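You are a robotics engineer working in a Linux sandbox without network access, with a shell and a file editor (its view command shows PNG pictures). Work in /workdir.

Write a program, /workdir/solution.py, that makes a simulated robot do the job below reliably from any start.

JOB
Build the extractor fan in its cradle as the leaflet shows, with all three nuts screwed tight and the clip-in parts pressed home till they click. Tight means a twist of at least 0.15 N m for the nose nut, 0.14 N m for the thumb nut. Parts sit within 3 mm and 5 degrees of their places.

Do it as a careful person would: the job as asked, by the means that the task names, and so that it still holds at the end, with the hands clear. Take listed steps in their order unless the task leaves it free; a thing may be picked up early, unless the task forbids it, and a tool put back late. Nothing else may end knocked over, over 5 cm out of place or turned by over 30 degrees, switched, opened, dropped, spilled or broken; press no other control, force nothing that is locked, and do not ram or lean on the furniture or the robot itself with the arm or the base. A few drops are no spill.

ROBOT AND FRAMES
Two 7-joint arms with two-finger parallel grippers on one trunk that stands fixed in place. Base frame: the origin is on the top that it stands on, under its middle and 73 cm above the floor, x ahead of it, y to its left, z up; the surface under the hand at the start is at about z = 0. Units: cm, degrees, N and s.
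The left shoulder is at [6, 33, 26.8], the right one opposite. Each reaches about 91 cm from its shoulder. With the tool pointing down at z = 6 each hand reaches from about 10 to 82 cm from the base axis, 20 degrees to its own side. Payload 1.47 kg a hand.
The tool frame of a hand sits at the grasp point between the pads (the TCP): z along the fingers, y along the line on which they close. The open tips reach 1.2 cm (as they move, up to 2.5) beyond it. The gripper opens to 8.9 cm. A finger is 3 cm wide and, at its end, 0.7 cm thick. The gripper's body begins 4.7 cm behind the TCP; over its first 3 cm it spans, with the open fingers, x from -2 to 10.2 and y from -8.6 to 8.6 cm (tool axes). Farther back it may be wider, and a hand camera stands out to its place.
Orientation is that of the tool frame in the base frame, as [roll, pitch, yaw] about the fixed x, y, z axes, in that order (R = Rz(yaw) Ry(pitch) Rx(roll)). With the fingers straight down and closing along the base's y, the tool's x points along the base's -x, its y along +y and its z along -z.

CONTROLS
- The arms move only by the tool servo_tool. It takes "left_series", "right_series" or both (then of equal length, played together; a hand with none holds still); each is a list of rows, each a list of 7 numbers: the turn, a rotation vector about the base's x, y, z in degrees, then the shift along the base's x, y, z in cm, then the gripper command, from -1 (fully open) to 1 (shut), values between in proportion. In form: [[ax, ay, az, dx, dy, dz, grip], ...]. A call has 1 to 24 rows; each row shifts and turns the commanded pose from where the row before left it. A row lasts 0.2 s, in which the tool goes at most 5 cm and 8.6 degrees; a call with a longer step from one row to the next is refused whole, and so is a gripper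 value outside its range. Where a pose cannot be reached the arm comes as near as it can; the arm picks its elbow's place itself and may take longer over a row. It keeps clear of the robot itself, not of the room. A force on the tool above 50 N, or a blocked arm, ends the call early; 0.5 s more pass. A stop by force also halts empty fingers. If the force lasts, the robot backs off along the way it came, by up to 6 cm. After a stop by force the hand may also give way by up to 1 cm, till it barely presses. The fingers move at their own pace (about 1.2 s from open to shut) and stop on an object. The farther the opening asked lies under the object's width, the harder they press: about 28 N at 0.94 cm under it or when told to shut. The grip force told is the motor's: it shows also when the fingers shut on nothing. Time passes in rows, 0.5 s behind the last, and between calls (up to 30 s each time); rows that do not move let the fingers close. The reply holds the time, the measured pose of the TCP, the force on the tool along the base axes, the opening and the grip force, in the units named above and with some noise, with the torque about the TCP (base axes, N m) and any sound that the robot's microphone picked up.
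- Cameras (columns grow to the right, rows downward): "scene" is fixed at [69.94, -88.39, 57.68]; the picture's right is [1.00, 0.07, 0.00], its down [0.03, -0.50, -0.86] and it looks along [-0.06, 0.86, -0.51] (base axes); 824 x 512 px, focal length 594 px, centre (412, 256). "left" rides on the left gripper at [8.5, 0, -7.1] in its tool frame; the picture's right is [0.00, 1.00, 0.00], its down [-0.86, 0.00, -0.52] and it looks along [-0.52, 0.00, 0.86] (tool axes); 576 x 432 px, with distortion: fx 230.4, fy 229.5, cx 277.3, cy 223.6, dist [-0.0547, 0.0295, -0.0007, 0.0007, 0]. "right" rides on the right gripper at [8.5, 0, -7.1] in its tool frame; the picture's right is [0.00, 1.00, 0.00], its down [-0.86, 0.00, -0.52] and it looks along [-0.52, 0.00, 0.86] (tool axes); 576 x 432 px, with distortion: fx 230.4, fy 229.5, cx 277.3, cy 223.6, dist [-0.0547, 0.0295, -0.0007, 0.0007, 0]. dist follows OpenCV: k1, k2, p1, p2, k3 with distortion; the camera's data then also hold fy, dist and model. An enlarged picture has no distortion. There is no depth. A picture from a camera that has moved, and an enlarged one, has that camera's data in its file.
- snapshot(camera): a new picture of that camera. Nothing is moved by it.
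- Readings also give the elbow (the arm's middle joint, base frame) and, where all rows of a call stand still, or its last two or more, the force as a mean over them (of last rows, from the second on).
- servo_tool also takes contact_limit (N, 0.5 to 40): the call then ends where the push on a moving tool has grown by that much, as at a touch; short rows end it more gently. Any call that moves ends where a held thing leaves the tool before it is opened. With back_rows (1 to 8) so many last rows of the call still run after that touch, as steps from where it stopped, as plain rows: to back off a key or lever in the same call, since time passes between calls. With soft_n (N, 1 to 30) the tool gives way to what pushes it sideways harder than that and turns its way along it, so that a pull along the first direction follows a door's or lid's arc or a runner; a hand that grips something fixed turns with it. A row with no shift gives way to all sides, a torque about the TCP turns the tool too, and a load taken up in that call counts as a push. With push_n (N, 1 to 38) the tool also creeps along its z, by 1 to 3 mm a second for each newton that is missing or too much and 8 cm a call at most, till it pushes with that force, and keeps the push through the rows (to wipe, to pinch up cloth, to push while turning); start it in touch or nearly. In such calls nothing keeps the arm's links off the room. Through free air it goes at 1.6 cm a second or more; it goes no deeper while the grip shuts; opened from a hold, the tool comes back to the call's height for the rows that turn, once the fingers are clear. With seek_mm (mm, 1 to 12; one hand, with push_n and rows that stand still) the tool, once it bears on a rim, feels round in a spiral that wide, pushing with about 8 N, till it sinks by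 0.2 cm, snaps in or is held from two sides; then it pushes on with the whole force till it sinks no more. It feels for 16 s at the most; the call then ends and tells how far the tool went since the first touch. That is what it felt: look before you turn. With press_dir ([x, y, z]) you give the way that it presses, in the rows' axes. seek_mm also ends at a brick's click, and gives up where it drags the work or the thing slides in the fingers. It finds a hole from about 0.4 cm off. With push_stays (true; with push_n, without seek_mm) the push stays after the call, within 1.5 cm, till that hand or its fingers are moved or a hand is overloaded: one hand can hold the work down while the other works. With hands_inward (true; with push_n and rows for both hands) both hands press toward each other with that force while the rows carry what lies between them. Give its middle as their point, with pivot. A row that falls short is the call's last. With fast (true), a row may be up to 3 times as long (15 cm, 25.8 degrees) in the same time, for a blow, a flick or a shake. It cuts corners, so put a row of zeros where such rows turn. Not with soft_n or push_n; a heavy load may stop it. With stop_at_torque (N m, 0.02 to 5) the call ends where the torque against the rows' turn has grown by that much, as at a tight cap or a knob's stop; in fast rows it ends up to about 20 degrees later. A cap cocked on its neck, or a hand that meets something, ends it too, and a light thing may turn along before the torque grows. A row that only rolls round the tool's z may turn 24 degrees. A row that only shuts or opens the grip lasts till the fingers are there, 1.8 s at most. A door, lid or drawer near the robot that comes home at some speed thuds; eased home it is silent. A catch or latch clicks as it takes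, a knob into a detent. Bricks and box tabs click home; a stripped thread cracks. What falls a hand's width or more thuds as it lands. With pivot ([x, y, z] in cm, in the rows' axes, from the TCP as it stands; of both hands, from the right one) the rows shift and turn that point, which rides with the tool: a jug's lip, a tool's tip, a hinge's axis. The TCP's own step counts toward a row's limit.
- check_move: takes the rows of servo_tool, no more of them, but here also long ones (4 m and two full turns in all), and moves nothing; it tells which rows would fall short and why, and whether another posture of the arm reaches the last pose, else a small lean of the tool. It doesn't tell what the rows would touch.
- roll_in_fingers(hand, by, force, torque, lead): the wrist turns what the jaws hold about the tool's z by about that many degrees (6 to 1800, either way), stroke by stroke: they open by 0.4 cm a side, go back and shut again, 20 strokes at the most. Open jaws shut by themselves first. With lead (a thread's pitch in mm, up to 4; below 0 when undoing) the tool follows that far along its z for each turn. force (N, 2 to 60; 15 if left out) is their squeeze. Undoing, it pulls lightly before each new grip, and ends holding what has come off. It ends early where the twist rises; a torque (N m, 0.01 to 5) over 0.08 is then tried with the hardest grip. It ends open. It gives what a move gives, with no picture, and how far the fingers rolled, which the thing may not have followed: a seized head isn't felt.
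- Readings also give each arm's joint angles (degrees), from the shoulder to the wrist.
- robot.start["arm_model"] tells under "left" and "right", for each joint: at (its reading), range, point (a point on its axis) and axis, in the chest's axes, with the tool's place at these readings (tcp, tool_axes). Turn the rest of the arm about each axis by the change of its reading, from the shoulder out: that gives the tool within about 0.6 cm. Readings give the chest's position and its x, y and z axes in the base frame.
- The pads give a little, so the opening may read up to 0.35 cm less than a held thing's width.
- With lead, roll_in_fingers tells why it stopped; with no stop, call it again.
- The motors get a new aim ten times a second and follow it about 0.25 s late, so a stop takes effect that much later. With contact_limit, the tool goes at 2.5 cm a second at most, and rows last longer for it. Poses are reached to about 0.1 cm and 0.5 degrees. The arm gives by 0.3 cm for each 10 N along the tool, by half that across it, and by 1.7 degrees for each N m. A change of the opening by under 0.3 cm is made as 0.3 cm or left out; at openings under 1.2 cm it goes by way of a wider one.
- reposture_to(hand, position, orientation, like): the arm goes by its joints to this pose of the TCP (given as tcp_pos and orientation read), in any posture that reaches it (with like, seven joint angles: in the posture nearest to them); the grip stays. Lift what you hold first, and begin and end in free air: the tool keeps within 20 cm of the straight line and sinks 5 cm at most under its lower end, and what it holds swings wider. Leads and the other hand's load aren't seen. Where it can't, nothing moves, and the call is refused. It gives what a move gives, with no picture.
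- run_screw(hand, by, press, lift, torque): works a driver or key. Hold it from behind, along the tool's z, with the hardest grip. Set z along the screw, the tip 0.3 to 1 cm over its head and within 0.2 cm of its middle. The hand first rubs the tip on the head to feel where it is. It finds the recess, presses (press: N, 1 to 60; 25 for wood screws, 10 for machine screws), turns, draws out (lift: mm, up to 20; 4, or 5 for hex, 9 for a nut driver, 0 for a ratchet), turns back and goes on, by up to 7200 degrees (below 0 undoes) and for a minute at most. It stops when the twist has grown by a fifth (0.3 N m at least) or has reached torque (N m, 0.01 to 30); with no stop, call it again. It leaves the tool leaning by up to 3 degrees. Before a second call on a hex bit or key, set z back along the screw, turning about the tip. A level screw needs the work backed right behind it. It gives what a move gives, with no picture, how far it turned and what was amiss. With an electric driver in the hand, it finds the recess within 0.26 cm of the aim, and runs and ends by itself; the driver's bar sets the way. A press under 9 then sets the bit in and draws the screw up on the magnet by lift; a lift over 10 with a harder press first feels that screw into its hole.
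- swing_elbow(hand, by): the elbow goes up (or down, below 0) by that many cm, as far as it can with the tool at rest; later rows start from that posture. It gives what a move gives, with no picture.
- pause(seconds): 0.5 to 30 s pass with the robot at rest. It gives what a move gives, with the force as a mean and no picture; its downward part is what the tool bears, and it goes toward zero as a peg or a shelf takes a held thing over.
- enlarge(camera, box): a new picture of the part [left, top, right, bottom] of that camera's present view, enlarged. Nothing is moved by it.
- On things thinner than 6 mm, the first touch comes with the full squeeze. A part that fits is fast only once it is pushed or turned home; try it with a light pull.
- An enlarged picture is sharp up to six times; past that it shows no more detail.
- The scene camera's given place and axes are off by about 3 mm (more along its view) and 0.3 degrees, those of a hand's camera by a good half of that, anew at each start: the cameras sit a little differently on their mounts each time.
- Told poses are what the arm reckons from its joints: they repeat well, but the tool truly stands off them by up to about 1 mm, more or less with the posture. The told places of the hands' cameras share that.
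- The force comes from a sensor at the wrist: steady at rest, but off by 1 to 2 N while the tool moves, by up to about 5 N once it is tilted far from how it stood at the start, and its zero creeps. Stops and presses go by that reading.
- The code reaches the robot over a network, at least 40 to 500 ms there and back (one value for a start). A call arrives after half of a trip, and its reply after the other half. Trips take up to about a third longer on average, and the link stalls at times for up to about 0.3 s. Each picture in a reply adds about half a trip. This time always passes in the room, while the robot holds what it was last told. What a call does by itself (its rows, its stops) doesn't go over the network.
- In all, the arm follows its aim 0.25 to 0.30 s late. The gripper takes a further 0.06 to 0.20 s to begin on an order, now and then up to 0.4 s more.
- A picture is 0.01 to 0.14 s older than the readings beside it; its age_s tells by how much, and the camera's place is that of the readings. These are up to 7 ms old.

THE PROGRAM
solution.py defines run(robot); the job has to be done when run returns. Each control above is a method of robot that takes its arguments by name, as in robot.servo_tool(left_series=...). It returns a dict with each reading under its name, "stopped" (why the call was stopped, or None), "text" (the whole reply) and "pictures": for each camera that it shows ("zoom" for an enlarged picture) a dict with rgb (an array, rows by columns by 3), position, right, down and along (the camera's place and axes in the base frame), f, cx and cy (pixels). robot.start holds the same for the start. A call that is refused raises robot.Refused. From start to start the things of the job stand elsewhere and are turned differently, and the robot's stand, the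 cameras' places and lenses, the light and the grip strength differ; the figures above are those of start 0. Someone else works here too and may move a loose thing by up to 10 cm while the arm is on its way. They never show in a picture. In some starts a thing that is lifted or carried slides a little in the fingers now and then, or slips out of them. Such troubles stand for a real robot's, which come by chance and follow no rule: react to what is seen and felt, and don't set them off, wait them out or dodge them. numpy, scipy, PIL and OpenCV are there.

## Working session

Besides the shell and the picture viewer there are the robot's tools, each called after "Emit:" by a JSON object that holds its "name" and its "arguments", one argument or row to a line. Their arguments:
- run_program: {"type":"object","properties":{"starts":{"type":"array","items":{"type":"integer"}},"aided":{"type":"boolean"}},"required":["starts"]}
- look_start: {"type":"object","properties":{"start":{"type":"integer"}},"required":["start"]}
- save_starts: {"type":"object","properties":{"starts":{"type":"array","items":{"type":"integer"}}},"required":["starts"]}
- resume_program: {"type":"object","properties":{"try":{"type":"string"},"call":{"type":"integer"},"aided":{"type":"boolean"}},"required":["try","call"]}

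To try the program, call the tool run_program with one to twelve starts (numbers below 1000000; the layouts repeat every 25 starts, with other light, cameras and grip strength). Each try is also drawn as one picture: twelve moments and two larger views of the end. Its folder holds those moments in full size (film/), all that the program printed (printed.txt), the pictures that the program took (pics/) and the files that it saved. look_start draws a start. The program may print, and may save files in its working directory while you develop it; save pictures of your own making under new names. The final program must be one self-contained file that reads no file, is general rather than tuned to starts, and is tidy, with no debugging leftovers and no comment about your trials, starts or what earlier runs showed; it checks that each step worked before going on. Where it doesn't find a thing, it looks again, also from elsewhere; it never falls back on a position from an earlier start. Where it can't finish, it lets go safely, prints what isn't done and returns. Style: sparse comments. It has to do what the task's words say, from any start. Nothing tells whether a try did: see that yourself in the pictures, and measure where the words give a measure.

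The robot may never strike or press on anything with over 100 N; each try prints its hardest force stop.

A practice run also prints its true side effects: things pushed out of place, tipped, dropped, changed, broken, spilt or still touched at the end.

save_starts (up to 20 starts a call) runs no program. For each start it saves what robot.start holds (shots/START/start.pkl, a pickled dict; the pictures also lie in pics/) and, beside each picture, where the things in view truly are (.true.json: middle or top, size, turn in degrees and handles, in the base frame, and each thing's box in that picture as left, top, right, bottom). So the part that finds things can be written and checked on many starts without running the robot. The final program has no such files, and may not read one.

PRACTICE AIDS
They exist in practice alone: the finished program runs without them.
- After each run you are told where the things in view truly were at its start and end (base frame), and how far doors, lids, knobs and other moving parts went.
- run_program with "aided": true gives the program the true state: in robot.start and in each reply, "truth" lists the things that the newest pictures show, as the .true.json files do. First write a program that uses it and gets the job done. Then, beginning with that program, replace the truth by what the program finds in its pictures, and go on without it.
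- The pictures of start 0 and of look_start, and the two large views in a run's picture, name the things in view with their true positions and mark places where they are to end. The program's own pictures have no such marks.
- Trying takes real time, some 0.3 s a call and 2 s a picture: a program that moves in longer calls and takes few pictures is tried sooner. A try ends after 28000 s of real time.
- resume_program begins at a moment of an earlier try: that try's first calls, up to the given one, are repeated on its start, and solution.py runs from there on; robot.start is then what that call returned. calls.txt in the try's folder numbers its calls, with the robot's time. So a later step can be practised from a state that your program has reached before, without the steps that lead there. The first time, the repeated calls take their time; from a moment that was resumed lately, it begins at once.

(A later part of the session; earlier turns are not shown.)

```bash
cd /workdir && ls && wc -l src/* && cat build.sh && cat dev/cfg.json
```

```text
__pycache__
build.sh
dev
pics
runs
shots
show_truth.py
solution.py
src
start0
   220 src/a_geo.py
   141 src/b_parts.py
   221 src/c_vision.py
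   284 src/d_bench.py
   223 src/e_arm.py
   123 src/f_job.py
   262 src/g_plan.py
   217 src/h_hand.py
   321 src/i_build.py
    63 src/z_dev.txt
  2075 total
#!/bin/bash
# build.sh [extra dev files]: dev build; build.sh final: clean build
cd /workdir
if [ "$1" = final ]; then cat src/[a-y]_*.py | grep -v '  # dev$' > solution.py; else cat src/[a-y]_*.py src/z_dev.txt "$@" > solution.py; fi
python3 -m py_compile solution.py && wc -l solution.py
{"p0": 0.22, "p": {"thumb nut": 0.5, "hood": 0.6, "front frame": 0.5, "slat": 0.15}, "tries": 6}
[ctx4] batches run in parallel (~2.3 s real per sim s). dev/lg.py PREFIX [starts] = digest of logs. cfg key only=[seat indexes]. Hand-over dropped: flat slat is stood on end, then regrasped.
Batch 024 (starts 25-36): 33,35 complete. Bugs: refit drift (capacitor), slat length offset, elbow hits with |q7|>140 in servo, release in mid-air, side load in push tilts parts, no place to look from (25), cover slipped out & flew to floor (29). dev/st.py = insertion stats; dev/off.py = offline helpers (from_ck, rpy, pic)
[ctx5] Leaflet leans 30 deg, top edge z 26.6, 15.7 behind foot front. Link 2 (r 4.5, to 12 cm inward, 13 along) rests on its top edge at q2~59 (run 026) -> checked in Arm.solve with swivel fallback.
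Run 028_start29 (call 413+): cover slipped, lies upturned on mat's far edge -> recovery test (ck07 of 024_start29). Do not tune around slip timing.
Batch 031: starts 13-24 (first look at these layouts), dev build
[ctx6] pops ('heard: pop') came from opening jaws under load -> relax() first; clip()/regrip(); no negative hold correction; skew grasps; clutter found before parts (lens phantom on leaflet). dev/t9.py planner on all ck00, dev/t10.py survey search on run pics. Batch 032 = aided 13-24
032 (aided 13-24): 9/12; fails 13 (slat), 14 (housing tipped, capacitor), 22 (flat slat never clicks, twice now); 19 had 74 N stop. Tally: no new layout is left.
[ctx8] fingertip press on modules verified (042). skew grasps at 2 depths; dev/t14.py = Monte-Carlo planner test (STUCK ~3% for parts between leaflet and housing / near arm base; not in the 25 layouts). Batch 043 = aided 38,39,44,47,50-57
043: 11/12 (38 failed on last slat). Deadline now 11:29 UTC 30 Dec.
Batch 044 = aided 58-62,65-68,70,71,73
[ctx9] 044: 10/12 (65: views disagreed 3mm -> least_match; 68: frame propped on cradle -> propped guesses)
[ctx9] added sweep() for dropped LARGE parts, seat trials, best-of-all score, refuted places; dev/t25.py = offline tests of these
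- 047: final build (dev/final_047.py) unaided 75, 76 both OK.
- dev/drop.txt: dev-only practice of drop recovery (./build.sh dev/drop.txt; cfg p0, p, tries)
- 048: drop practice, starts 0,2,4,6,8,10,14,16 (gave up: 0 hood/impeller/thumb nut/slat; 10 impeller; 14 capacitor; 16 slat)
```

```bash
cd /workdir && cat src/a_geo.py src/b_parts.py
```

```text
"""Builds the extractor fan with two arms, from pictures of the hand cameras and by touch. Units: cm, degrees, N."""
from contextlib import suppress
from functools import lru_cache
from itertools import chain, islice, product

import cv2
import numpy as np
from numpy.lib.stride_tricks import sliding_window_view
from scipy.linalg import block_diag
from scipy.spatial.transform import Rotation

X, Y, Z = EYE = np.eye(3)
DOWN = np.diag([-1.0, 1.0, -1.0])
CORNERS = np.array(list(product((-1, 1), repeat=3)), float)


# ---------------------------------------------------------------- geometry

def turn(axis, degrees):
    return Rotation.from_rotvec(np.radians(degrees) * np.asarray(axis, float)).as_matrix()


def turn_between(a, b):
    """Rotation vector, in radians, that takes orientation a to b."""
    return Rotation.from_matrix(b @ a.T).as_rotvec()


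def length(v):
    return np.linalg.norm(v, axis=-1)


def unit(v):
    return v / np.maximum(length(v), 1e-9)[..., None]


def angle(a, b):
    return float(np.degrees(np.arccos(np.clip(unit(a) @ unit(b), -1, 1))))


def wrap(a, period=360.0):
    return (a + period / 2) % period - period / 2


class Pose:
    def __init__(self, p=(0, 0, 0), R=EYE):
        self.p, self.R = np.array(p, float), np.array(R, float)

    def __call__(self, points):
        return np.asarray(points, float) @ self.R.T + self.p

    def __mul__(self, other):
        return Pose(self(other.p), self.R @ other.R)

    def local(self, points):
        return (np.asarray(points, float) - self.p) @ self.R

    def inv(self):
        return Pose(-self.p @ self.R, self.R.T)

    def shifted(self, by):
        return Pose(self.p + by, self.R)

    def nudged(self, step):
        return Pose(self.p + step[:3], Rotation.from_rotvec(step[3:]).as_matrix() @ self.R)

    def step_to(self, other):
        return np.r_[other.p - self.p, turn_between(self.R, other.R)]

    @property
    def yaw(self):
        return float(np.degrees(np.arctan2(self.R[1, 0] - self.R[0, 1], self.R[0, 0] + self.R[1, 1])))

    @property
    def tilt(self):
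        return angle(self.R[:, 2], Z)


class Blocks:
    """Oriented boxes that stand in for a body when clearance or line of sight is checked."""

    def __init__(self, mid=(), half=(), axes=None):
        self.mid, self.half = np.reshape(mid, (-1, 3)), np.reshape(half, (-1, 3))
        self.axes = np.tile(EYE, (len(self.mid), 1, 1)) if axes is None else np.reshape(axes, (-1, 3, 3))

    @staticmethod
    def spanning(*spans):
        """Each span is (x0, x1, y0, y1, z0, z1)."""
        ends = np.reshape(spans, (-1, 3, 2)).astype(float)
        return Blocks(ends.mean(2), np.ptp(ends, axis=2) / 2)

    @staticmethod
    def disc(r, z0, z1):
        return Blocks.spanning((-r, r, -0.41 * r, 0.41 * r, z0, z1)).around(0, 45, 90, 135)

    def around(self, *yaws):
        return sum((self.at(Pose(R=turn(Z, yaw))) for yaw in yaws), Blocks())

    def __add__(self, other):
        return Blocks(np.r_[self.mid, other.mid], np.r_[self.half, other.half], np.r_[self.axes, other.axes])

    def __getitem__(self, index):
        return Blocks(self.mid[index], self.half[index], self.axes[index])

    def at(self, pose):
        return Blocks(pose(self.mid), self.half, self.axes @ pose.R.T)

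    def grown(self, by):
        return Blocks(self.mid, self.half + by, self.axes)

    @property
    def corners(self):
        return (self.mid[:, None] + (CORNERS * self.half[:, None]) @ self.axes).reshape(-1, 3)

    def distance(self, points):
        """From each point to each box."""
        local = np.einsum('bij,...bj->...bi', self.axes, points[..., None, :] - self.mid)
        return length(np.maximum(np.abs(local) - self.half, 0))

    def clearance(self, other, most=2.0):
        """The least gap between the two sets, by separating axes."""
        i, j = np.nonzero(other.distance(self.mid) - length(self.half)[:, None] < most)
        if not len(i):
            return most
        a, b = self[i], other[j]
        crossed = np.cross(a.axes[:, :, None], b.axes[:, None]).reshape(-1, 9, 3) + 1e-7
        ways = unit(np.concatenate([a.axes, b.axes, crossed], 1))
        spread = sum(np.abs(ways @ s.axes.transpose(0, 2, 1)) @ s.half[..., None] for s in (a, b))
        return min(most, (np.abs(ways @ (a.mid - b.mid)[..., None]) - spread).max(1).min())

    def hide(self, eye, points):
        hidden = np.zeros(points.shape[:-1], bool)
        for mid, half, axes in zip(self.mid, self.half, self.axes):
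            start, way = axes @ (eye - mid), (points - eye) @ axes.T + 1e-9
            a, b = (-half - start) / way, (half - start) / way
            hidden |= np.maximum(np.minimum(a, b).max(-1), 0) < np.minimum(np.maximum(a, b).min(-1), 1)
        return hidden


def box(hx, hy, z0, z1, x=0.0, y=0.0, cut=False, bevel=0.0, corner=0.0, edges=True):
    return dict(round=False, half=np.array([hx, hy, (z1 - z0) / 2]), mid=np.array([x, y, (z0 + z1) / 2]),
                cut=cut, bevel=bevel, corner=max(corner, bevel), edges=edges)


def rod(r, z0, z1, x=0.0, y=0.0, **more):
    return dict(box(r, r, z0, z1, x, y, **more), round=True)


class Shape:
    """Boxes and upright cylinders, added or cut in turn, with sample points along the resulting edges."""
    RAY = 0.06 * np.arange(1, 19) ** 1.7

    def __init__(self, *solids, wires=(), step=0.15):
        self.solids = solids
        edges = [self._edges(s, step) for s in solids if s['edges']]
        edges += [((w[1:] + w[:-1]) / 2, unit(w[1:] - w[:-1]), 0 * w[1:], 0 * w[1:, 0], np.zeros(len(w) - 1, bool))
                  for w in wires]
        self.point, self.along, self.out, self.radius, self.smooth = (np.concatenate(a) for a in zip(*edges))

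    def inside(self, points):
        result = np.zeros(points.shape[:-1], bool)
        for s in self.solids:
            d = np.abs(points - s['mid'])
            hit = d[..., 2] < s['half'][2]
            if s['round']:
                hit &= d[..., 0] ** 2 + d[..., 1] ** 2 < s['half'][0] ** 2
            else:
                hit &= (d[..., 0] < s['half'][0]) & (d[..., 1] < s['half'][1])
            result = result & ~hit if s['cut'] else result | hit
        return result

    def _edges(self, s, step):
        half, rows, sides = s['half'], [], []

        def spread(h, spare):
            h = max(h - spare, 0.01)
            n = max(2, int(round(2 * h / step)))
            return (np.arange(n) + 0.5) * 2 * h / n - h
        if s['round']:
            n = max(12, int(2 * np.pi * half[0] / step))
            for a in np.arange(n) * 2 * np.pi / n:
                e = np.array([np.cos(a), np.sin(a), 0])
                rows += [(e * half[0] + k * half[2] * Z, np.cross(Z, e), e, Z) for k in (-1, 1)]
            if not s['cut'] and half[2] > step:
                sides = [z for z in spread(half[2], s['bevel']) if not self.inside(s['mid'] + [half[0] + 0.03, 0, z])]
        else:
            for i, j, k in product(range(3), (-1, 1), (-1, 1)):
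                t, a, b = np.roll(EYE, -i, 0)
                rows += [(t * u + (a * j + b * k) * half, t, a, b)
                         for u in spread(half[i], s['corner' if i < 2 else 'bevel'])]
        p, t, a, b = (np.array(v) for v in zip(*rows))
        p = p + s['mid']
        quads = np.stack([a + b, a - b, b - a, -a - b], 1)
        filled = self.inside(p[:, None] + 0.02 * quads)
        keep = filled.sum(1) == 1
        out, t = -unit((quads * filled[..., None]).sum(1))[keep], t[keep]
        r = np.where(t[:, 2] > 0.5, s['corner'], s['bevel'])
        p = p[keep] - out * r[:, None] * 2 ** 0.5
        if sides:
            c = np.repeat(s['mid'] + np.outer(sides, Z), 2, 0)
            p, t, r = np.r_[p, c], np.r_[t, np.tile(Z, (len(c), 1))], np.r_[r, np.full(len(c), half[0])]
            out = np.r_[out, np.tile([X, -X], (len(sides), 1))]
        return p, t, out, r, np.arange(len(p)) >= keep.sum()

    def underside(self, pose):
        """The lowest point across each edge."""
        return pose(self.point) - np.outer(self.radius * length(self.along @ pose.R[:2].T), Z)

    def seen_from(self, eye):
        """The edge points in view, their normals across the line of sight, and the edges' directions."""
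        normal = unit(np.cross(self.along, self.point - eye))
        lean = (normal * self.out).sum(1)
        normal *= np.where(lean < 0, -1, 1)[:, None]
        outline = self.smooth | (np.abs(lean) > 0.707)
        point = self.point + self.radius[:, None] * np.where(outline[:, None], normal, self.out)
        lift = np.where(self.smooth[:, None], normal, self.out) * (0.02 + 0.42 * self.radius * ~self.smooth)[:, None]
        sight = unit(eye - point)
        hidden = self.inside((point + lift)[:, None] + sight[:, None] * self.RAY[:, None]).any(1)
        vague = (np.abs((sight * self.along).sum(1)) > 0.95) | (~outline & (self.radius > 0.16))
        shown = ~hidden & ~vague
        return point[shown], normal[shown], self.along[shown]


# ---------------------------------------------------------------- the kit, as the leaflet shows it

UPRIGHT, ON_SIDE, ON_END, UPTURNED = EYE, turn(X, 90), turn(Y, 90), turn(X, 180)


class Kind:
    """A part's model. Its origin is the middle of its underside.

    spin: the turn about z that leaves it alike (0: round). handles: (span, axes that the jaws may close along).
    tips: how high over its underside the fingertips are when it is fitted. rests: how it may lie, likeliest first.
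    """

    def __init__(self, name, tone, shape, body, spin, tips=0.0, handles=None, rests=(UPRIGHT, ON_SIDE, UPTURNED)):
        self.name, self.tone, self.shape, self.body = name, tone, shape, body
        self.spin, self.tips, self.rests = spin, tips, rests
        self.round = spin not in (90, 180, 360)
        self.handles = [(Blocks.spanning(s), axes) for s, axes in handles] if handles else [(body[:1], (0, 1, 2))]
        self.core = np.concatenate([handle.mid + 0.55 * handle.half * CORNERS for handle, _ in self.handles])
        self.middle = np.average(body.mid, 0, body.half.prod(1))
        self.radius = length(body.corners - self.middle).max()


def centred(kind, middle, R):
    return Pose(middle - R @ kind.middle, R)


def flipped(kind, pose):
    return centred(kind, pose(kind.middle), pose.R @ turn(Y, 180))


def span(hx, hy, z0, z1, x=0.0, y=0.0):
    return x - hx, x + hx, y - hy, y + hy, z0, z1


def blade(k):
    u, r = np.linspace(-1, 1, 8), np.linspace(1.9, 4.6, 8)
    for u, r in ((u, 4.6 + 0 * u), (0 * r - 1, r), (0 * r + 1, r)):
        a = np.radians(k * 360 / 7 + 17.5 * u - 1.75 * (4.6 - r))
        yield np.c_[r * np.cos(a), r * np.sin(a), 0.85 + 0.63 * u]


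def nut(name, tone, r, top):
    shape = Shape(rod(r, 0, 1.55, bevel=0.12), rod(0.6 * r, 1.55, top, edges=False), rod(0.3, 0, 1, cut=True))
    return Kind(name, tone, shape, Blocks.disc(r, 0, top), 0, 0.3, [(span(r, r, 0, 1.55), (0, 1))])


def module(name, tone, hx, hy, top):
    return Kind(name, tone, Shape(box(hx, hy, 0, top, bevel=0.08)), Blocks.spanning(span(hx, hy, 0, top)), 180, 1.05,
                rests=(ON_SIDE, UPRIGHT, ON_END))


STUDS = [(-6.95, 6.95), (6.95, -6.95)]
NOTCHES = [-5.0, -2.5, 0.0, 2.5, 5.0]
BOARD = -10.59
PLATE_HEIGHT, MAT_HEIGHT = 7.1, 1.2
PITCH, TIGHT = 0.1, 0.25

HOUSING = Kind('housing', 'white', Shape(
    box(10.5, 8, -0.3, 0, x=-2.5, edges=False), rod(5.3, -5.8, 0, edges=False), rod(5, -5.8, 0, cut=True),
    box(1.95, 7.6, 0, 1, x=BOARD, bevel=0.03), box(0.86, 1.56, 0.2, 1, BOARD, -4.6, cut=True),
    box(0.66, 1.86, 0.2, 1, BOARD, 4.4, cut=True), rod(0.95, 0.2, 1, BOARD, cut=True),
    box(2.21, 2.21, -5.5, -3.8, bevel=0.03), box(1.85, 1.85, -5.2, -3.8, cut=True),
    *[rod(0.21, 0, 5.43, x, y, bevel=0.05) for x, y in STUDS], step=0.3,
    wires=[np.linspace([x, -7.4, 0], [x, 7.4, 0], 30) for x in (-13, 8)]
    + [np.linspace([-12.4, y, 0], [7.4, y, 0], 40) for y in (-7.97, 7.97)]),
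    Blocks.spanning((5, 8, -8, 8, -0.3, 0), (-13, -8, -8, 8, -0.3, 0), span(1.95, 7.6, 0, 1, BOARD),
                    *[span(0.21, 0.21, 0, 5.43, x, y) for x, y in STUDS])
    + Blocks.spanning((5, 8, -8, 8, -0.3, 0)).around(90, 180, 270)
    + Blocks.spanning((5, 5.9, -2.4, 2.4, -5.8, 0)).around(*range(0, 360, 45)), 360, rests=(UPRIGHT,))
CRADLE = Blocks.spanning((-13.9, 9, 6.5, 9.1, -5.9, -0.3), (-13.9, 9, 8.1, 9.1, -5.9, 0.05),
                         (-13.9, 9, -9.1, -6.5, -5.9, -0.3), (-13.9, 9, -9.1, -8.1, -5.9, 0.05))
CRADLE_SHAPE = Shape(*[box(*half[:2], mid[2] - half[2], mid[2] + half[2], *mid[:2]) for mid, half in zip(CRADLE.mid, CRADLE.half)], step=0.3)
FINISHED_FAN = Blocks.spanning((-13, 8, -8, 8, 0, 5.3), *[span(1, 1, 0, 6.3, x, y) for x, y in STUDS])
MAT = Kind('mat', 'mat', Shape(box(15.8, 42.5, -1.2, 0), step=0.8), Blocks.spanning(span(15.8, 42.5, -1.2, 0)), 180)
MAT_UNDER_HOUSING = Pose([-2, 0, MAT_HEIGHT - PLATE_HEIGHT])
ARM_BASES = Blocks.spanning(span(9, 9, 0, 38, 6, 33), span(9, 9, 0, 38, 6, -33))

MOTOR = Kind('motor', 'dark orange', Shape(
    box(1.78, 1.78, 0, 2.8, bevel=0.05), rod(1.55, 2.8, 2.87, bevel=0.03), rod(0.62, 2.87, 3.7, bevel=0.05),
    rod(0.29, 3.7, 7.4, bevel=0.05)),
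    Blocks.spanning(span(1.8, 1.8, 0, 2.8), span(0.6, 0.6, 2.8, 3.7), span(0.3, 0.3, 3.7, 7.4)), 90, 1.7,
    [(span(1.8, 1.8, 0, 2.8), (0, 1))], rests=(UPRIGHT, ON_SIDE))
HOOD = Kind('hood', 'dark', Shape(
    box(2.19, 2.19, 0, 2, bevel=0.05), box(1.85, 1.85, 0, 1.6, cut=True), rod(0.8, 1.6, 2, cut=True)),
    Blocks.spanning(span(2.2, 2.2, 0, 2)), 90, 0.4)
IMPELLER = Kind('impeller', 'orange', Shape(
    rod(1.61, 0, 2.8, bevel=0.05), rod(0.33, 0, 2.8, cut=True), wires=[w for k in range(7) for w in blade(k)]),
    Blocks.disc(1.6, 0, 2.8) + Blocks.disc(4.6, 0.1, 1.55), 360 / 7, 1.8,
    [(span(1.65, 1.65, 1.55, 2.8), (0, 1))], rests=(UPRIGHT,))
NOSE_NUT = nut('nose nut', 'dark', 1.37, 1.9)
THUMB_NUT = nut('thumb nut', 'chrome', 1.02, 1.8)
TIMER = module('timer module', 'blue', 1.8, 0.6, 2.5)
TERMINAL = module('terminal block', 'green', 1.5, 0.8, 2.2)
CAPACITOR = Kind('capacitor', 'yellow', Shape(rod(0.905, 0.12, 2.4), rod(0.785, 0, 2.52)),
                 Blocks.disc(0.9, 0, 2.5), 0, 1.05, [(span(0.9, 0.9, 0, 2.5), (0, 1, 2))], rests=(ON_SIDE, UPRIGHT))
COVER = Kind('wiring cover', 'white', Shape(
    box(2.34, 8, 0, 3.6, bevel=0.03, corner=0.3), box(2, 7.65, 0, 3, cut=True), rod(0.52, 3, 3.6, cut=True), step=0.3),
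    Blocks.spanning(span(2.35, 8, 0, 3.6)), 180, 1.2, [(span(2.35, 2, 0, 3.6, y=y), (0, 2)) for y in (0, -5.7, 5.7)],
    rests=(UPRIGHT, ON_END, UPTURNED, ON_SIDE))
FRAME = Kind('front frame', 'white', Shape(
    box(8.02, 8.02, 0, 4.4, bevel=0.03, corner=0.5), box(6.2, 5.8, 0, 4.4, cut=True),
    *[box(0.49, 6.55, 3.7, 4.4, x, cut=True) for x in NOTCHES], *[rod(0.29, 0, 4.4, x, y, cut=True) for x, y in STUDS],
    step=0.3),
    Blocks.spanning(span(0.9, 8, 0, 4.4, x=7.1), span(8, 1.1, 0, 4.4, y=6.9)).around(0, 180), 180, 1.6,
    [(span(0.9, 2, 0, 4.4, x=s * 7.1), (0,)) for s in (-1, 1)] + [(span(2, 1.1, 0, 4.4, y=s * 6.9), (1,)) for s in (-1, 1)],
    rests=(UPRIGHT, ON_SIDE, ON_END))
LENS = Kind('pilot lens', 'red', Shape(rod(0.8, 0.45, 1.36), rod(0.51, 1.36, 1.65), rod(0.47, 0, 0.45), step=0.12),
            Blocks.disc(0.8, 0.45, 1.65) + Blocks.spanning(span(0.45, 0.45, 0, 0.45)), 0, 0.6,
            [(span(0.8, 0.8, 0.45, 1.4), (0, 1))])
SLAT = Kind('slat', 'white', Shape(box(0.45, 6.49, 0, 1.59, bevel=0.05), step=0.3),
            Blocks.spanning(span(0.45, 6.5, 0, 1.6)), 180, 0.9,
            [(span(0.45, 2, 0, 1.6, y=y), (0, 2)) for y in (0, -4.5, 4.5)], rests=(UPRIGHT, ON_END, ON_SIDE))
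KIT = [FRAME, COVER, *[SLAT] * 5, IMPELLER, HOOD, NOSE_NUT, MOTOR, THUMB_NUT, THUMB_NUT, TERMINAL, CAPACITOR, TIMER, LENS]
MARKED, LONG, SQUAT = (TIMER, TERMINAL, CAPACITOR), (SLAT, COVER), (NOSE_NUT, THUMB_NUT, LENS)
LARGE = (FRAME, *LONG)


class Seat:
    """A part's place in the frame of its base. It meets the base at the height entry over that, and is free at clear."""

    def __init__(self, kind, fix, at, entry, clear=None, yaw=0, base=HOUSING):
        self.kind, self.fix, self.base = kind, fix, base
        self.pose, self.entry, self.clear = Pose(at, turn(Z, yaw)), entry, clear or entry


SEATS = [
    Seat(MOTOR, 'set', (0, 0, -5.2), 1.4, 5.2),
    Seat(HOOD, 'click', (0, 0, -3.8), 1.4, 6.0),
    Seat(IMPELLER, 'set', (0, 0, -1.6), 3.8),
    Seat(NOSE_NUT, 'screw', (0, 0, 1.2), 1.0),
    Seat(TIMER, 'click', (BOARD, 4.4, 0.2), 0.8, yaw=90),
    Seat(CAPACITOR, 'click', (BOARD, 0, 0.2), 0.8),
    Seat(TERMINAL, 'click', (BOARD, -4.6, 0.2), 0.8, yaw=90),
    Seat(COVER, 'click', (BOARD, 0, 0), 1.0, 2.8),
    Seat(FRAME, 'set', (0, 0, 0), 5.4),
    *[Seat(THUMB_NUT, 'screw', (x, y, 4.4), 1.15) for x, y in STUDS],
    Seat(LENS, 'click', (0, 0, 3.15), 0.45, base=COVER),
    *[Seat(SLAT, 'click', (x, 0, 3.7), 0.7, base=FRAME) for x in NOTCHES],
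]
```

```bash
cd /workdir && cat src/c_vision.py
```

```text
# ---------------------------------------------------------------- vision

# Ranges of (blueness, greenness, brightness) against the mat's colour in the same picture.
TONES = {
    'white': ((-0.58, -0.22), (-0.1, 0.1), (0.35, 9)),
    'dark': ((-0.58, -0.2), (-0.1, 0.1), (-9, 0.35)),
    'chrome': ((-0.72, -0.2), (-0.1, 0.12), (-0.2, 9)),
    'orange': ((-9, -1.05), (-0.2, 0.27), (-0.6, 9)),
    'yellow': ((-9, -1.0), (0.27, 9), (-9, 9)),
    'red': ((-9, -0.6), (-9, -0.2), (-9, 9)),
    'green': ((-0.7, 9), (0.25, 9), (-9, 9)),
    'blue': ((0.17, 9), (-0.3, 0.08), (-9, 9)),
    'grey': ((-0.63, -0.25), (-0.1, 0.1), (-0.3, 9)),
}


def hues(rgb):
    r, g, b = np.moveaxis(np.log(rgb + 8), -1, 0)
    return np.stack([b - r, g - (r + b) / 2, (r + g + b) / 3], -1)


class View:
    """A picture, with the place of its camera and the blocks of the hand that stand in it."""

    def __init__(self, picture, hand=Blocks()):
        self.image = picture['rgb'].astype(np.float32)
        self.size = np.array(self.image.shape[1::-1])
        axes = np.array([picture[k] for k in ('right', 'down', 'along')], float).T
        self.cam = Pose(picture['position'], Rotation.from_matrix(axes).as_matrix())
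        self.f = np.array([picture['f'], picture.get('fy') or picture['f']])
        self.centre = np.array([picture['cx'], picture['cy']]) - 0.5
        self.dist = picture.get('dist')
        self.hand, self.known, self.new = hand, None, None
        self.mat = np.array([0.45, 0.0, 4.5])
        pixels = hues(self.image[::6, ::6]).reshape(-1, 3)
        for _ in range(3):
            alike = (np.abs(pixels - self.mat) < [0.17, 0.1, 1.0]).all(1)
            if alike.mean() > 0.03:
                self.mat = np.median(pixels[alike], 0)

    def project(self, points):
        q = self.cam.local(points)
        xy = q[..., :2] / np.maximum(q[..., 2:], 0.5)
        if self.dist is not None:
            k1, k2, p1, p2, _ = self.dist
            x, y = xy[..., 0], xy[..., 1]
            r2 = x * x + y * y
            g = 1 + k1 * r2 + k2 * r2 * r2
            xy = np.stack([x * g + 2 * p1 * x * y + p2 * (r2 + 2 * x * x),
                           y * g + 2 * p2 * x * y + p1 * (r2 + 2 * y * y)], -1)
        return xy * self.f + self.centre

    def pixel(self, point):
        return self.cam.local(point)[2] / self.f[0]

    def shows(self, points, others=Blocks()):
        uv = self.project(points)
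        return ((uv > 4) & (uv < self.size - 5)).all(-1) & ~(self.hand + others).hide(self.cam.p, points)

    def colours(self, points):
        uv = np.atleast_3d(self.project(points).astype(np.float32).T).T
        return cv2.remap(self.image, uv, None, cv2.INTER_LINEAR, borderMode=cv2.BORDER_REPLICATE).reshape(points.shape)

    def tone(self, names, points):
        """From 0 to 1: how well the picture's colour at these points fits one of the tones."""
        if names == 'glitter':
            grey = np.ptp(self.image, axis=2) < 0.3 * self.image.max(2) + 5
            return np.minimum(self.at(cv2.GaussianBlur(8 * np.float32(self.new & grey), (0, 0), 3), points), 1)
        hue = hues(self.colours(points))
        ranges = [np.transpose(TONES[name]) + self.mat for name in names.split()]
        depth = [(np.minimum(hue - low, high - hue) / [0.12, 0.08, 0.2]).min(-1) for low, high in ranges]
        return np.clip(np.max(depth, 0) + 0.5, 0, 1)

    def unexplained(self, points, known):
        """Which points of a map fall on picture that neither the hand nor a known thing covers."""
        mask = np.ones(self.image.shape[:2], np.uint8)
        for corners in (self.hand + known).grown(0.1).corners.reshape(-1, 8, 3):
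            if self.cam.local(corners)[:, 2].min() > 1:
                cv2.fillConvexPoly(mask, cv2.convexHull(np.round(self.project(corners)).astype(np.int32)), 0)
        return cv2.remap(mask, self.project(points).astype(np.float32), None, cv2.INTER_NEAREST) > 0

    def at(self, layer, points, outside=0):
        uv = self.project(points).astype(np.float32).reshape(len(points), -1, 2)
        return cv2.remap(layer.astype(np.float32), uv, None, cv2.INTER_LINEAR, borderValue=outside).reshape(points.shape[:-1])

    def mark_known(self, points):
        """Notes where the edges of known things run in the picture, and which of its edges are new."""
        self.known = np.zeros(self.image.shape[:2], np.uint8)
        for point, spot in zip(points, np.round(self.project(points)).astype(int)):
            cv2.circle(self.known, spot, int(0.25 / self.pixel(point)) + 1, 1, -1)
        edges = cv2.Canny(cv2.GaussianBlur(self.image, (0, 0), 1).astype(np.uint8), 20, 40, L2gradient=True)
        self.new = (edges > 0) & (self.known == 0)

    def near_new_edge(self, points):
        """From 0 to 1: how near to a new edge these points fall."""
        distance = cv2.distanceTransform(np.uint8(~self.new), cv2.DIST_L2, 3) * self.pixel(points.mean((0, 1, 2)))
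        return np.exp(-self.at(distance / 0.6, points, outside=1) ** 2)

    def profiles(self, shape, pose, reach, others):
        """Edge points in view, their normals, and the picture's contrast at distances s along those."""
        point, normal, along = shape.seen_from(pose.local(self.cam.p))
        shown = self.shows(pose(point), others)
        P, N, T = pose(point[shown]), normal[shown] @ pose.R.T, along[shown] @ pose.R.T
        if len(P) < 4:
            return P[:0], N[:0], np.arange(5.0), np.zeros((0, 5)), 1.0
        pixel = self.pixel(P.mean(0))
        ds = max(0.6 * pixel, reach / 10)
        n = max(4, int(np.ceil(reach / ds))) + 2
        line = P[:, None] + N[:, None] * (np.arange(-n, n + 1) * ds)[:, None]
        colour = sum(self.colours(line + T[:, None] * k * pixel) for k in (-1.5, 0, 1.5)) / 3
        slope = length(colour[:, 3:] + colour[:, 2:-1] - colour[:, 1:-2] - colour[:, :-3])
        return P, N, (np.arange(2 * n - 2) - n + 1.5) * ds, slope / (colour.mean((1, 2))[:, None] + 25), pixel

    def edges(self, shape, pose, reach, others):
        """Edge points in view, their normals, how far along those the picture shows the edge, weight and match."""
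        P, N, s, slope, pixel = self.profiles(shape, pose, reach, others)
        inner = slope[:, 1:-1]
        peak = (inner >= slope[:, 2:]) & (inner > slope[:, :-2])
        k = (np.minimum(inner, 0.5 + 0.1 * inner) * np.exp(-(s[1:-1] / s[-1]) ** 2) * peak).argmax(1)
        a, b, c = (slope[np.arange(len(P)), k + i] for i in range(3))
        offset = s[k + 1] + (s[1] - s[0]) * np.clip(0.5 * (a - c) / np.minimum(a - 2 * b + c, -1e-6), -0.5, 0.5)
        clear = np.clip((b - 0.04) / 0.15, 0, 1) * peak.any(1)
        weight = clear / (1 + (offset / (0.4 * reach + 0.5 * pixel)) ** 2) ** 2 / (0.04 + pixel) ** 2
        return P, N, offset, weight, clear * np.exp(-0.5 * (offset / (0.03 + 0.5 * pixel + 0.15 * reach)) ** 2)


def belief(shift, tilt, R=EYE, lever=0 * Z):
    """Information matrix for a pose that is known to these spreads (cm, degrees) along the axes R, at the lever's end."""
    axes = np.kron(np.eye(2), R.T) @ np.block([[EYE, np.cross(EYE, lever).T], [0 * EYE, EYE]])
    return axes.T @ np.diag(np.r_[np.ones(3) * shift, np.radians(np.ones(3) * tilt)] ** -2.0) @ axes


def slide(shape, pose, views, reach, others=Blocks(), plane=EYE[:2]):
    """Tries all shifts within reach in a plane and takes the one that puts the most contrast under the edges."""
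    steps = np.array([(a, b) for a, b in product(range(-10, 11), repeat=2) if a * a + b * b <= 104])
    shifts, votes = steps @ plane * reach / 10, 0
    for view in views:
        _, N, s, slope, _ = view.profiles(shape, pose, reach, others)
        k = np.clip(np.round((N @ shifts.T - s[0]) / (s[1] - s[0])), 0, len(s) - 1).astype(int)
        votes = votes + np.take_along_axis(np.tanh(slope / 0.4), k, 1).sum(0)
    return pose.shifted(shifts[np.argmax(votes * (1 - 0.005 * length(steps)))])


def fit(shape, pose, views, reaches, prior, others=Blocks(), anchor=None):
    """Draws a shape's edges onto the edges in the pictures. Gives the pose and the share of its edges that match."""
    anchor = anchor or pose
    for reach in reaches:
        H, g, match = prior.copy(), prior @ pose.step_to(anchor), []
        for view in views:
            P, N, offset, weight, matching = view.edges(shape, pose, reach, others)
            J = np.c_[N, np.cross(P - pose.p, N)]
            # Blur and glare make a thing look a little larger or smaller; that must not pass for distance.
            swell = weight @ J / (weight.sum() + (0.01 + 0.5 * view.pixel(pose.p)) ** -2)
            H, g, match = H + ((J - swell).T * weight) @ J, g + ((J - swell).T * weight) @ offset, match + list(matching)
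        pose = pose.nudged(np.linalg.solve(H, g))
    return pose, sum(match) / (len(match) + 5)


def best(fits):
    return max(fits, key=lambda f: f[1], default=(None, 0))


def sweep(kind, rest, views, middle, known):
    """Tries all places near a point, at all turns and leans, for the part's edges. Gives the best poses."""
    n, room, found = int(2 * kind.radius) + 2, np.array([28, 28, 12]), []
    grid = middle + np.stack(np.meshgrid(*[np.arange(-k, k + 1) / 2 for k in room + n], indexing='ij'), -1)
    edges = np.prod([view.near_new_edge(grid) for view in views], 0) * ~known.grown(0.2).hide(1e5 * Z, grid)
    windows = sliding_window_view(edges.astype(np.float32), 2 * room + 1)
    points = (kind.shape.point - kind.middle) @ rest.T
    standing = np.ptp(points[:, 2]) > kind.radius
    points = points if standing else points[points[:, 2] > points[:, 2].max() - 0.1]
    for yaw, a, b in product(range(0, 180, 45 if standing else 8), range(-40, 41, 8), range(-40, 41, 8)):
        if a * a + b * b <= 1800:
            R = turn(X, a) @ turn(Y, b) @ turn(Z, yaw)
            score = windows[tuple(np.round(2 * points[::len(points) // 50] @ R.T).astype(int).T + n)].mean(0)
            place = middle + (np.unravel_index(score.argmax(), score.shape) - room) / 2
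            found.append((centred(kind, place, R @ rest), score.max()))
    return [pose for pose, _ in sorted(found, key=lambda f: -f[1])[:20]]


def fit_camera(pose, views, others):
    """From views of the housing with the hand turned different ways: its pose, and how the camera sits askew."""
    told, skew = [view.cam for view in views], np.zeros(6)
    level = Pose([*pose.p[:2], PLATE_HEIGHT], turn(Z, pose.yaw))
    prior = block_diag(belief([1, 1, 0.01], [0.3, 0.3, 5]), belief(0.2, 0.2))
    pose = slide(HOUSING.shape, level, views, 1.2, others)
    for reach in (0.6, 0.6, 0.5, 0.4, 0.3, 0.3, 0.2, 0.12, 0.08, 0.08):
        H, g = prior.copy(), prior @ np.r_[pose.step_to(level), -skew]
        for view in views:
            P, N, offset, weight, _ = view.edges(HOUSING.shape, pose, reach, others)
            J = np.c_[N, np.cross(P - pose.p, N), -N @ view.cam.R, -np.cross(P - view.cam.p, N) @ view.cam.R]
            H, g = H + (J.T * weight) @ J, g + (J.T * weight) @ offset
        step = np.linalg.solve(H, g)
        pose, skew = pose.nudged(step[:6]), skew + step[6:]
        for view, cam in zip(views, told):
            view.cam = cam * Pose().nudged(skew)
    return pose, Pose().nudged(skew)


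def marked_end(kind, pose, view, others):
    """1 where the screws, or the capacitor's print, show the pose's z to be the top, -1 the other way, 0 unseen."""
    hx, hy, hz = kind.handles[0][0].half[0]
    if kind is CAPACITOR:
        a, z = np.meshgrid(np.radians(np.arange(0, 360, 3)), np.arange(-0.6, 0.61, 0.03))
        out = np.stack([np.cos(a), np.sin(a), 0 * a], -1)
        points = pose(hx * out + (hz + z)[..., None] * Z)
        seen = view.shows(points, others) & (((out @ pose.R.T) * unit(view.cam.p - points)).sum(-1) > 0.35)
        red = view.colours(points)[..., 0]
        ink = seen.all(0) & (red < 0.75 * np.percentile(red, 75, axis=0))
        offset = z[ink].mean() if ink.sum() > 15 else 0
        return int(np.sign(offset)) if abs(offset) > 0.1 else 0
    for end in (1, -1):
        face = pose(np.stack(np.broadcast_arrays(np.linspace(-0.85, 0.85, 41)[:, None] * hx,
                                                 np.linspace(-0.5, 0.5, 9) * hy, hz + end * hz), -1))
        if angle(view.cam.p - face[20, 4], end * pose.R[:, 2]) < 68 and view.shows(face, others).mean() > 0.8:
            blueness = hues(view.colours(face))[..., 0]
            screws = (blueness < np.percentile(blueness, 70) - 0.35).mean()
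            return end if screws > 0.1 else -end if screws < 0.03 else 0
    return 0
```

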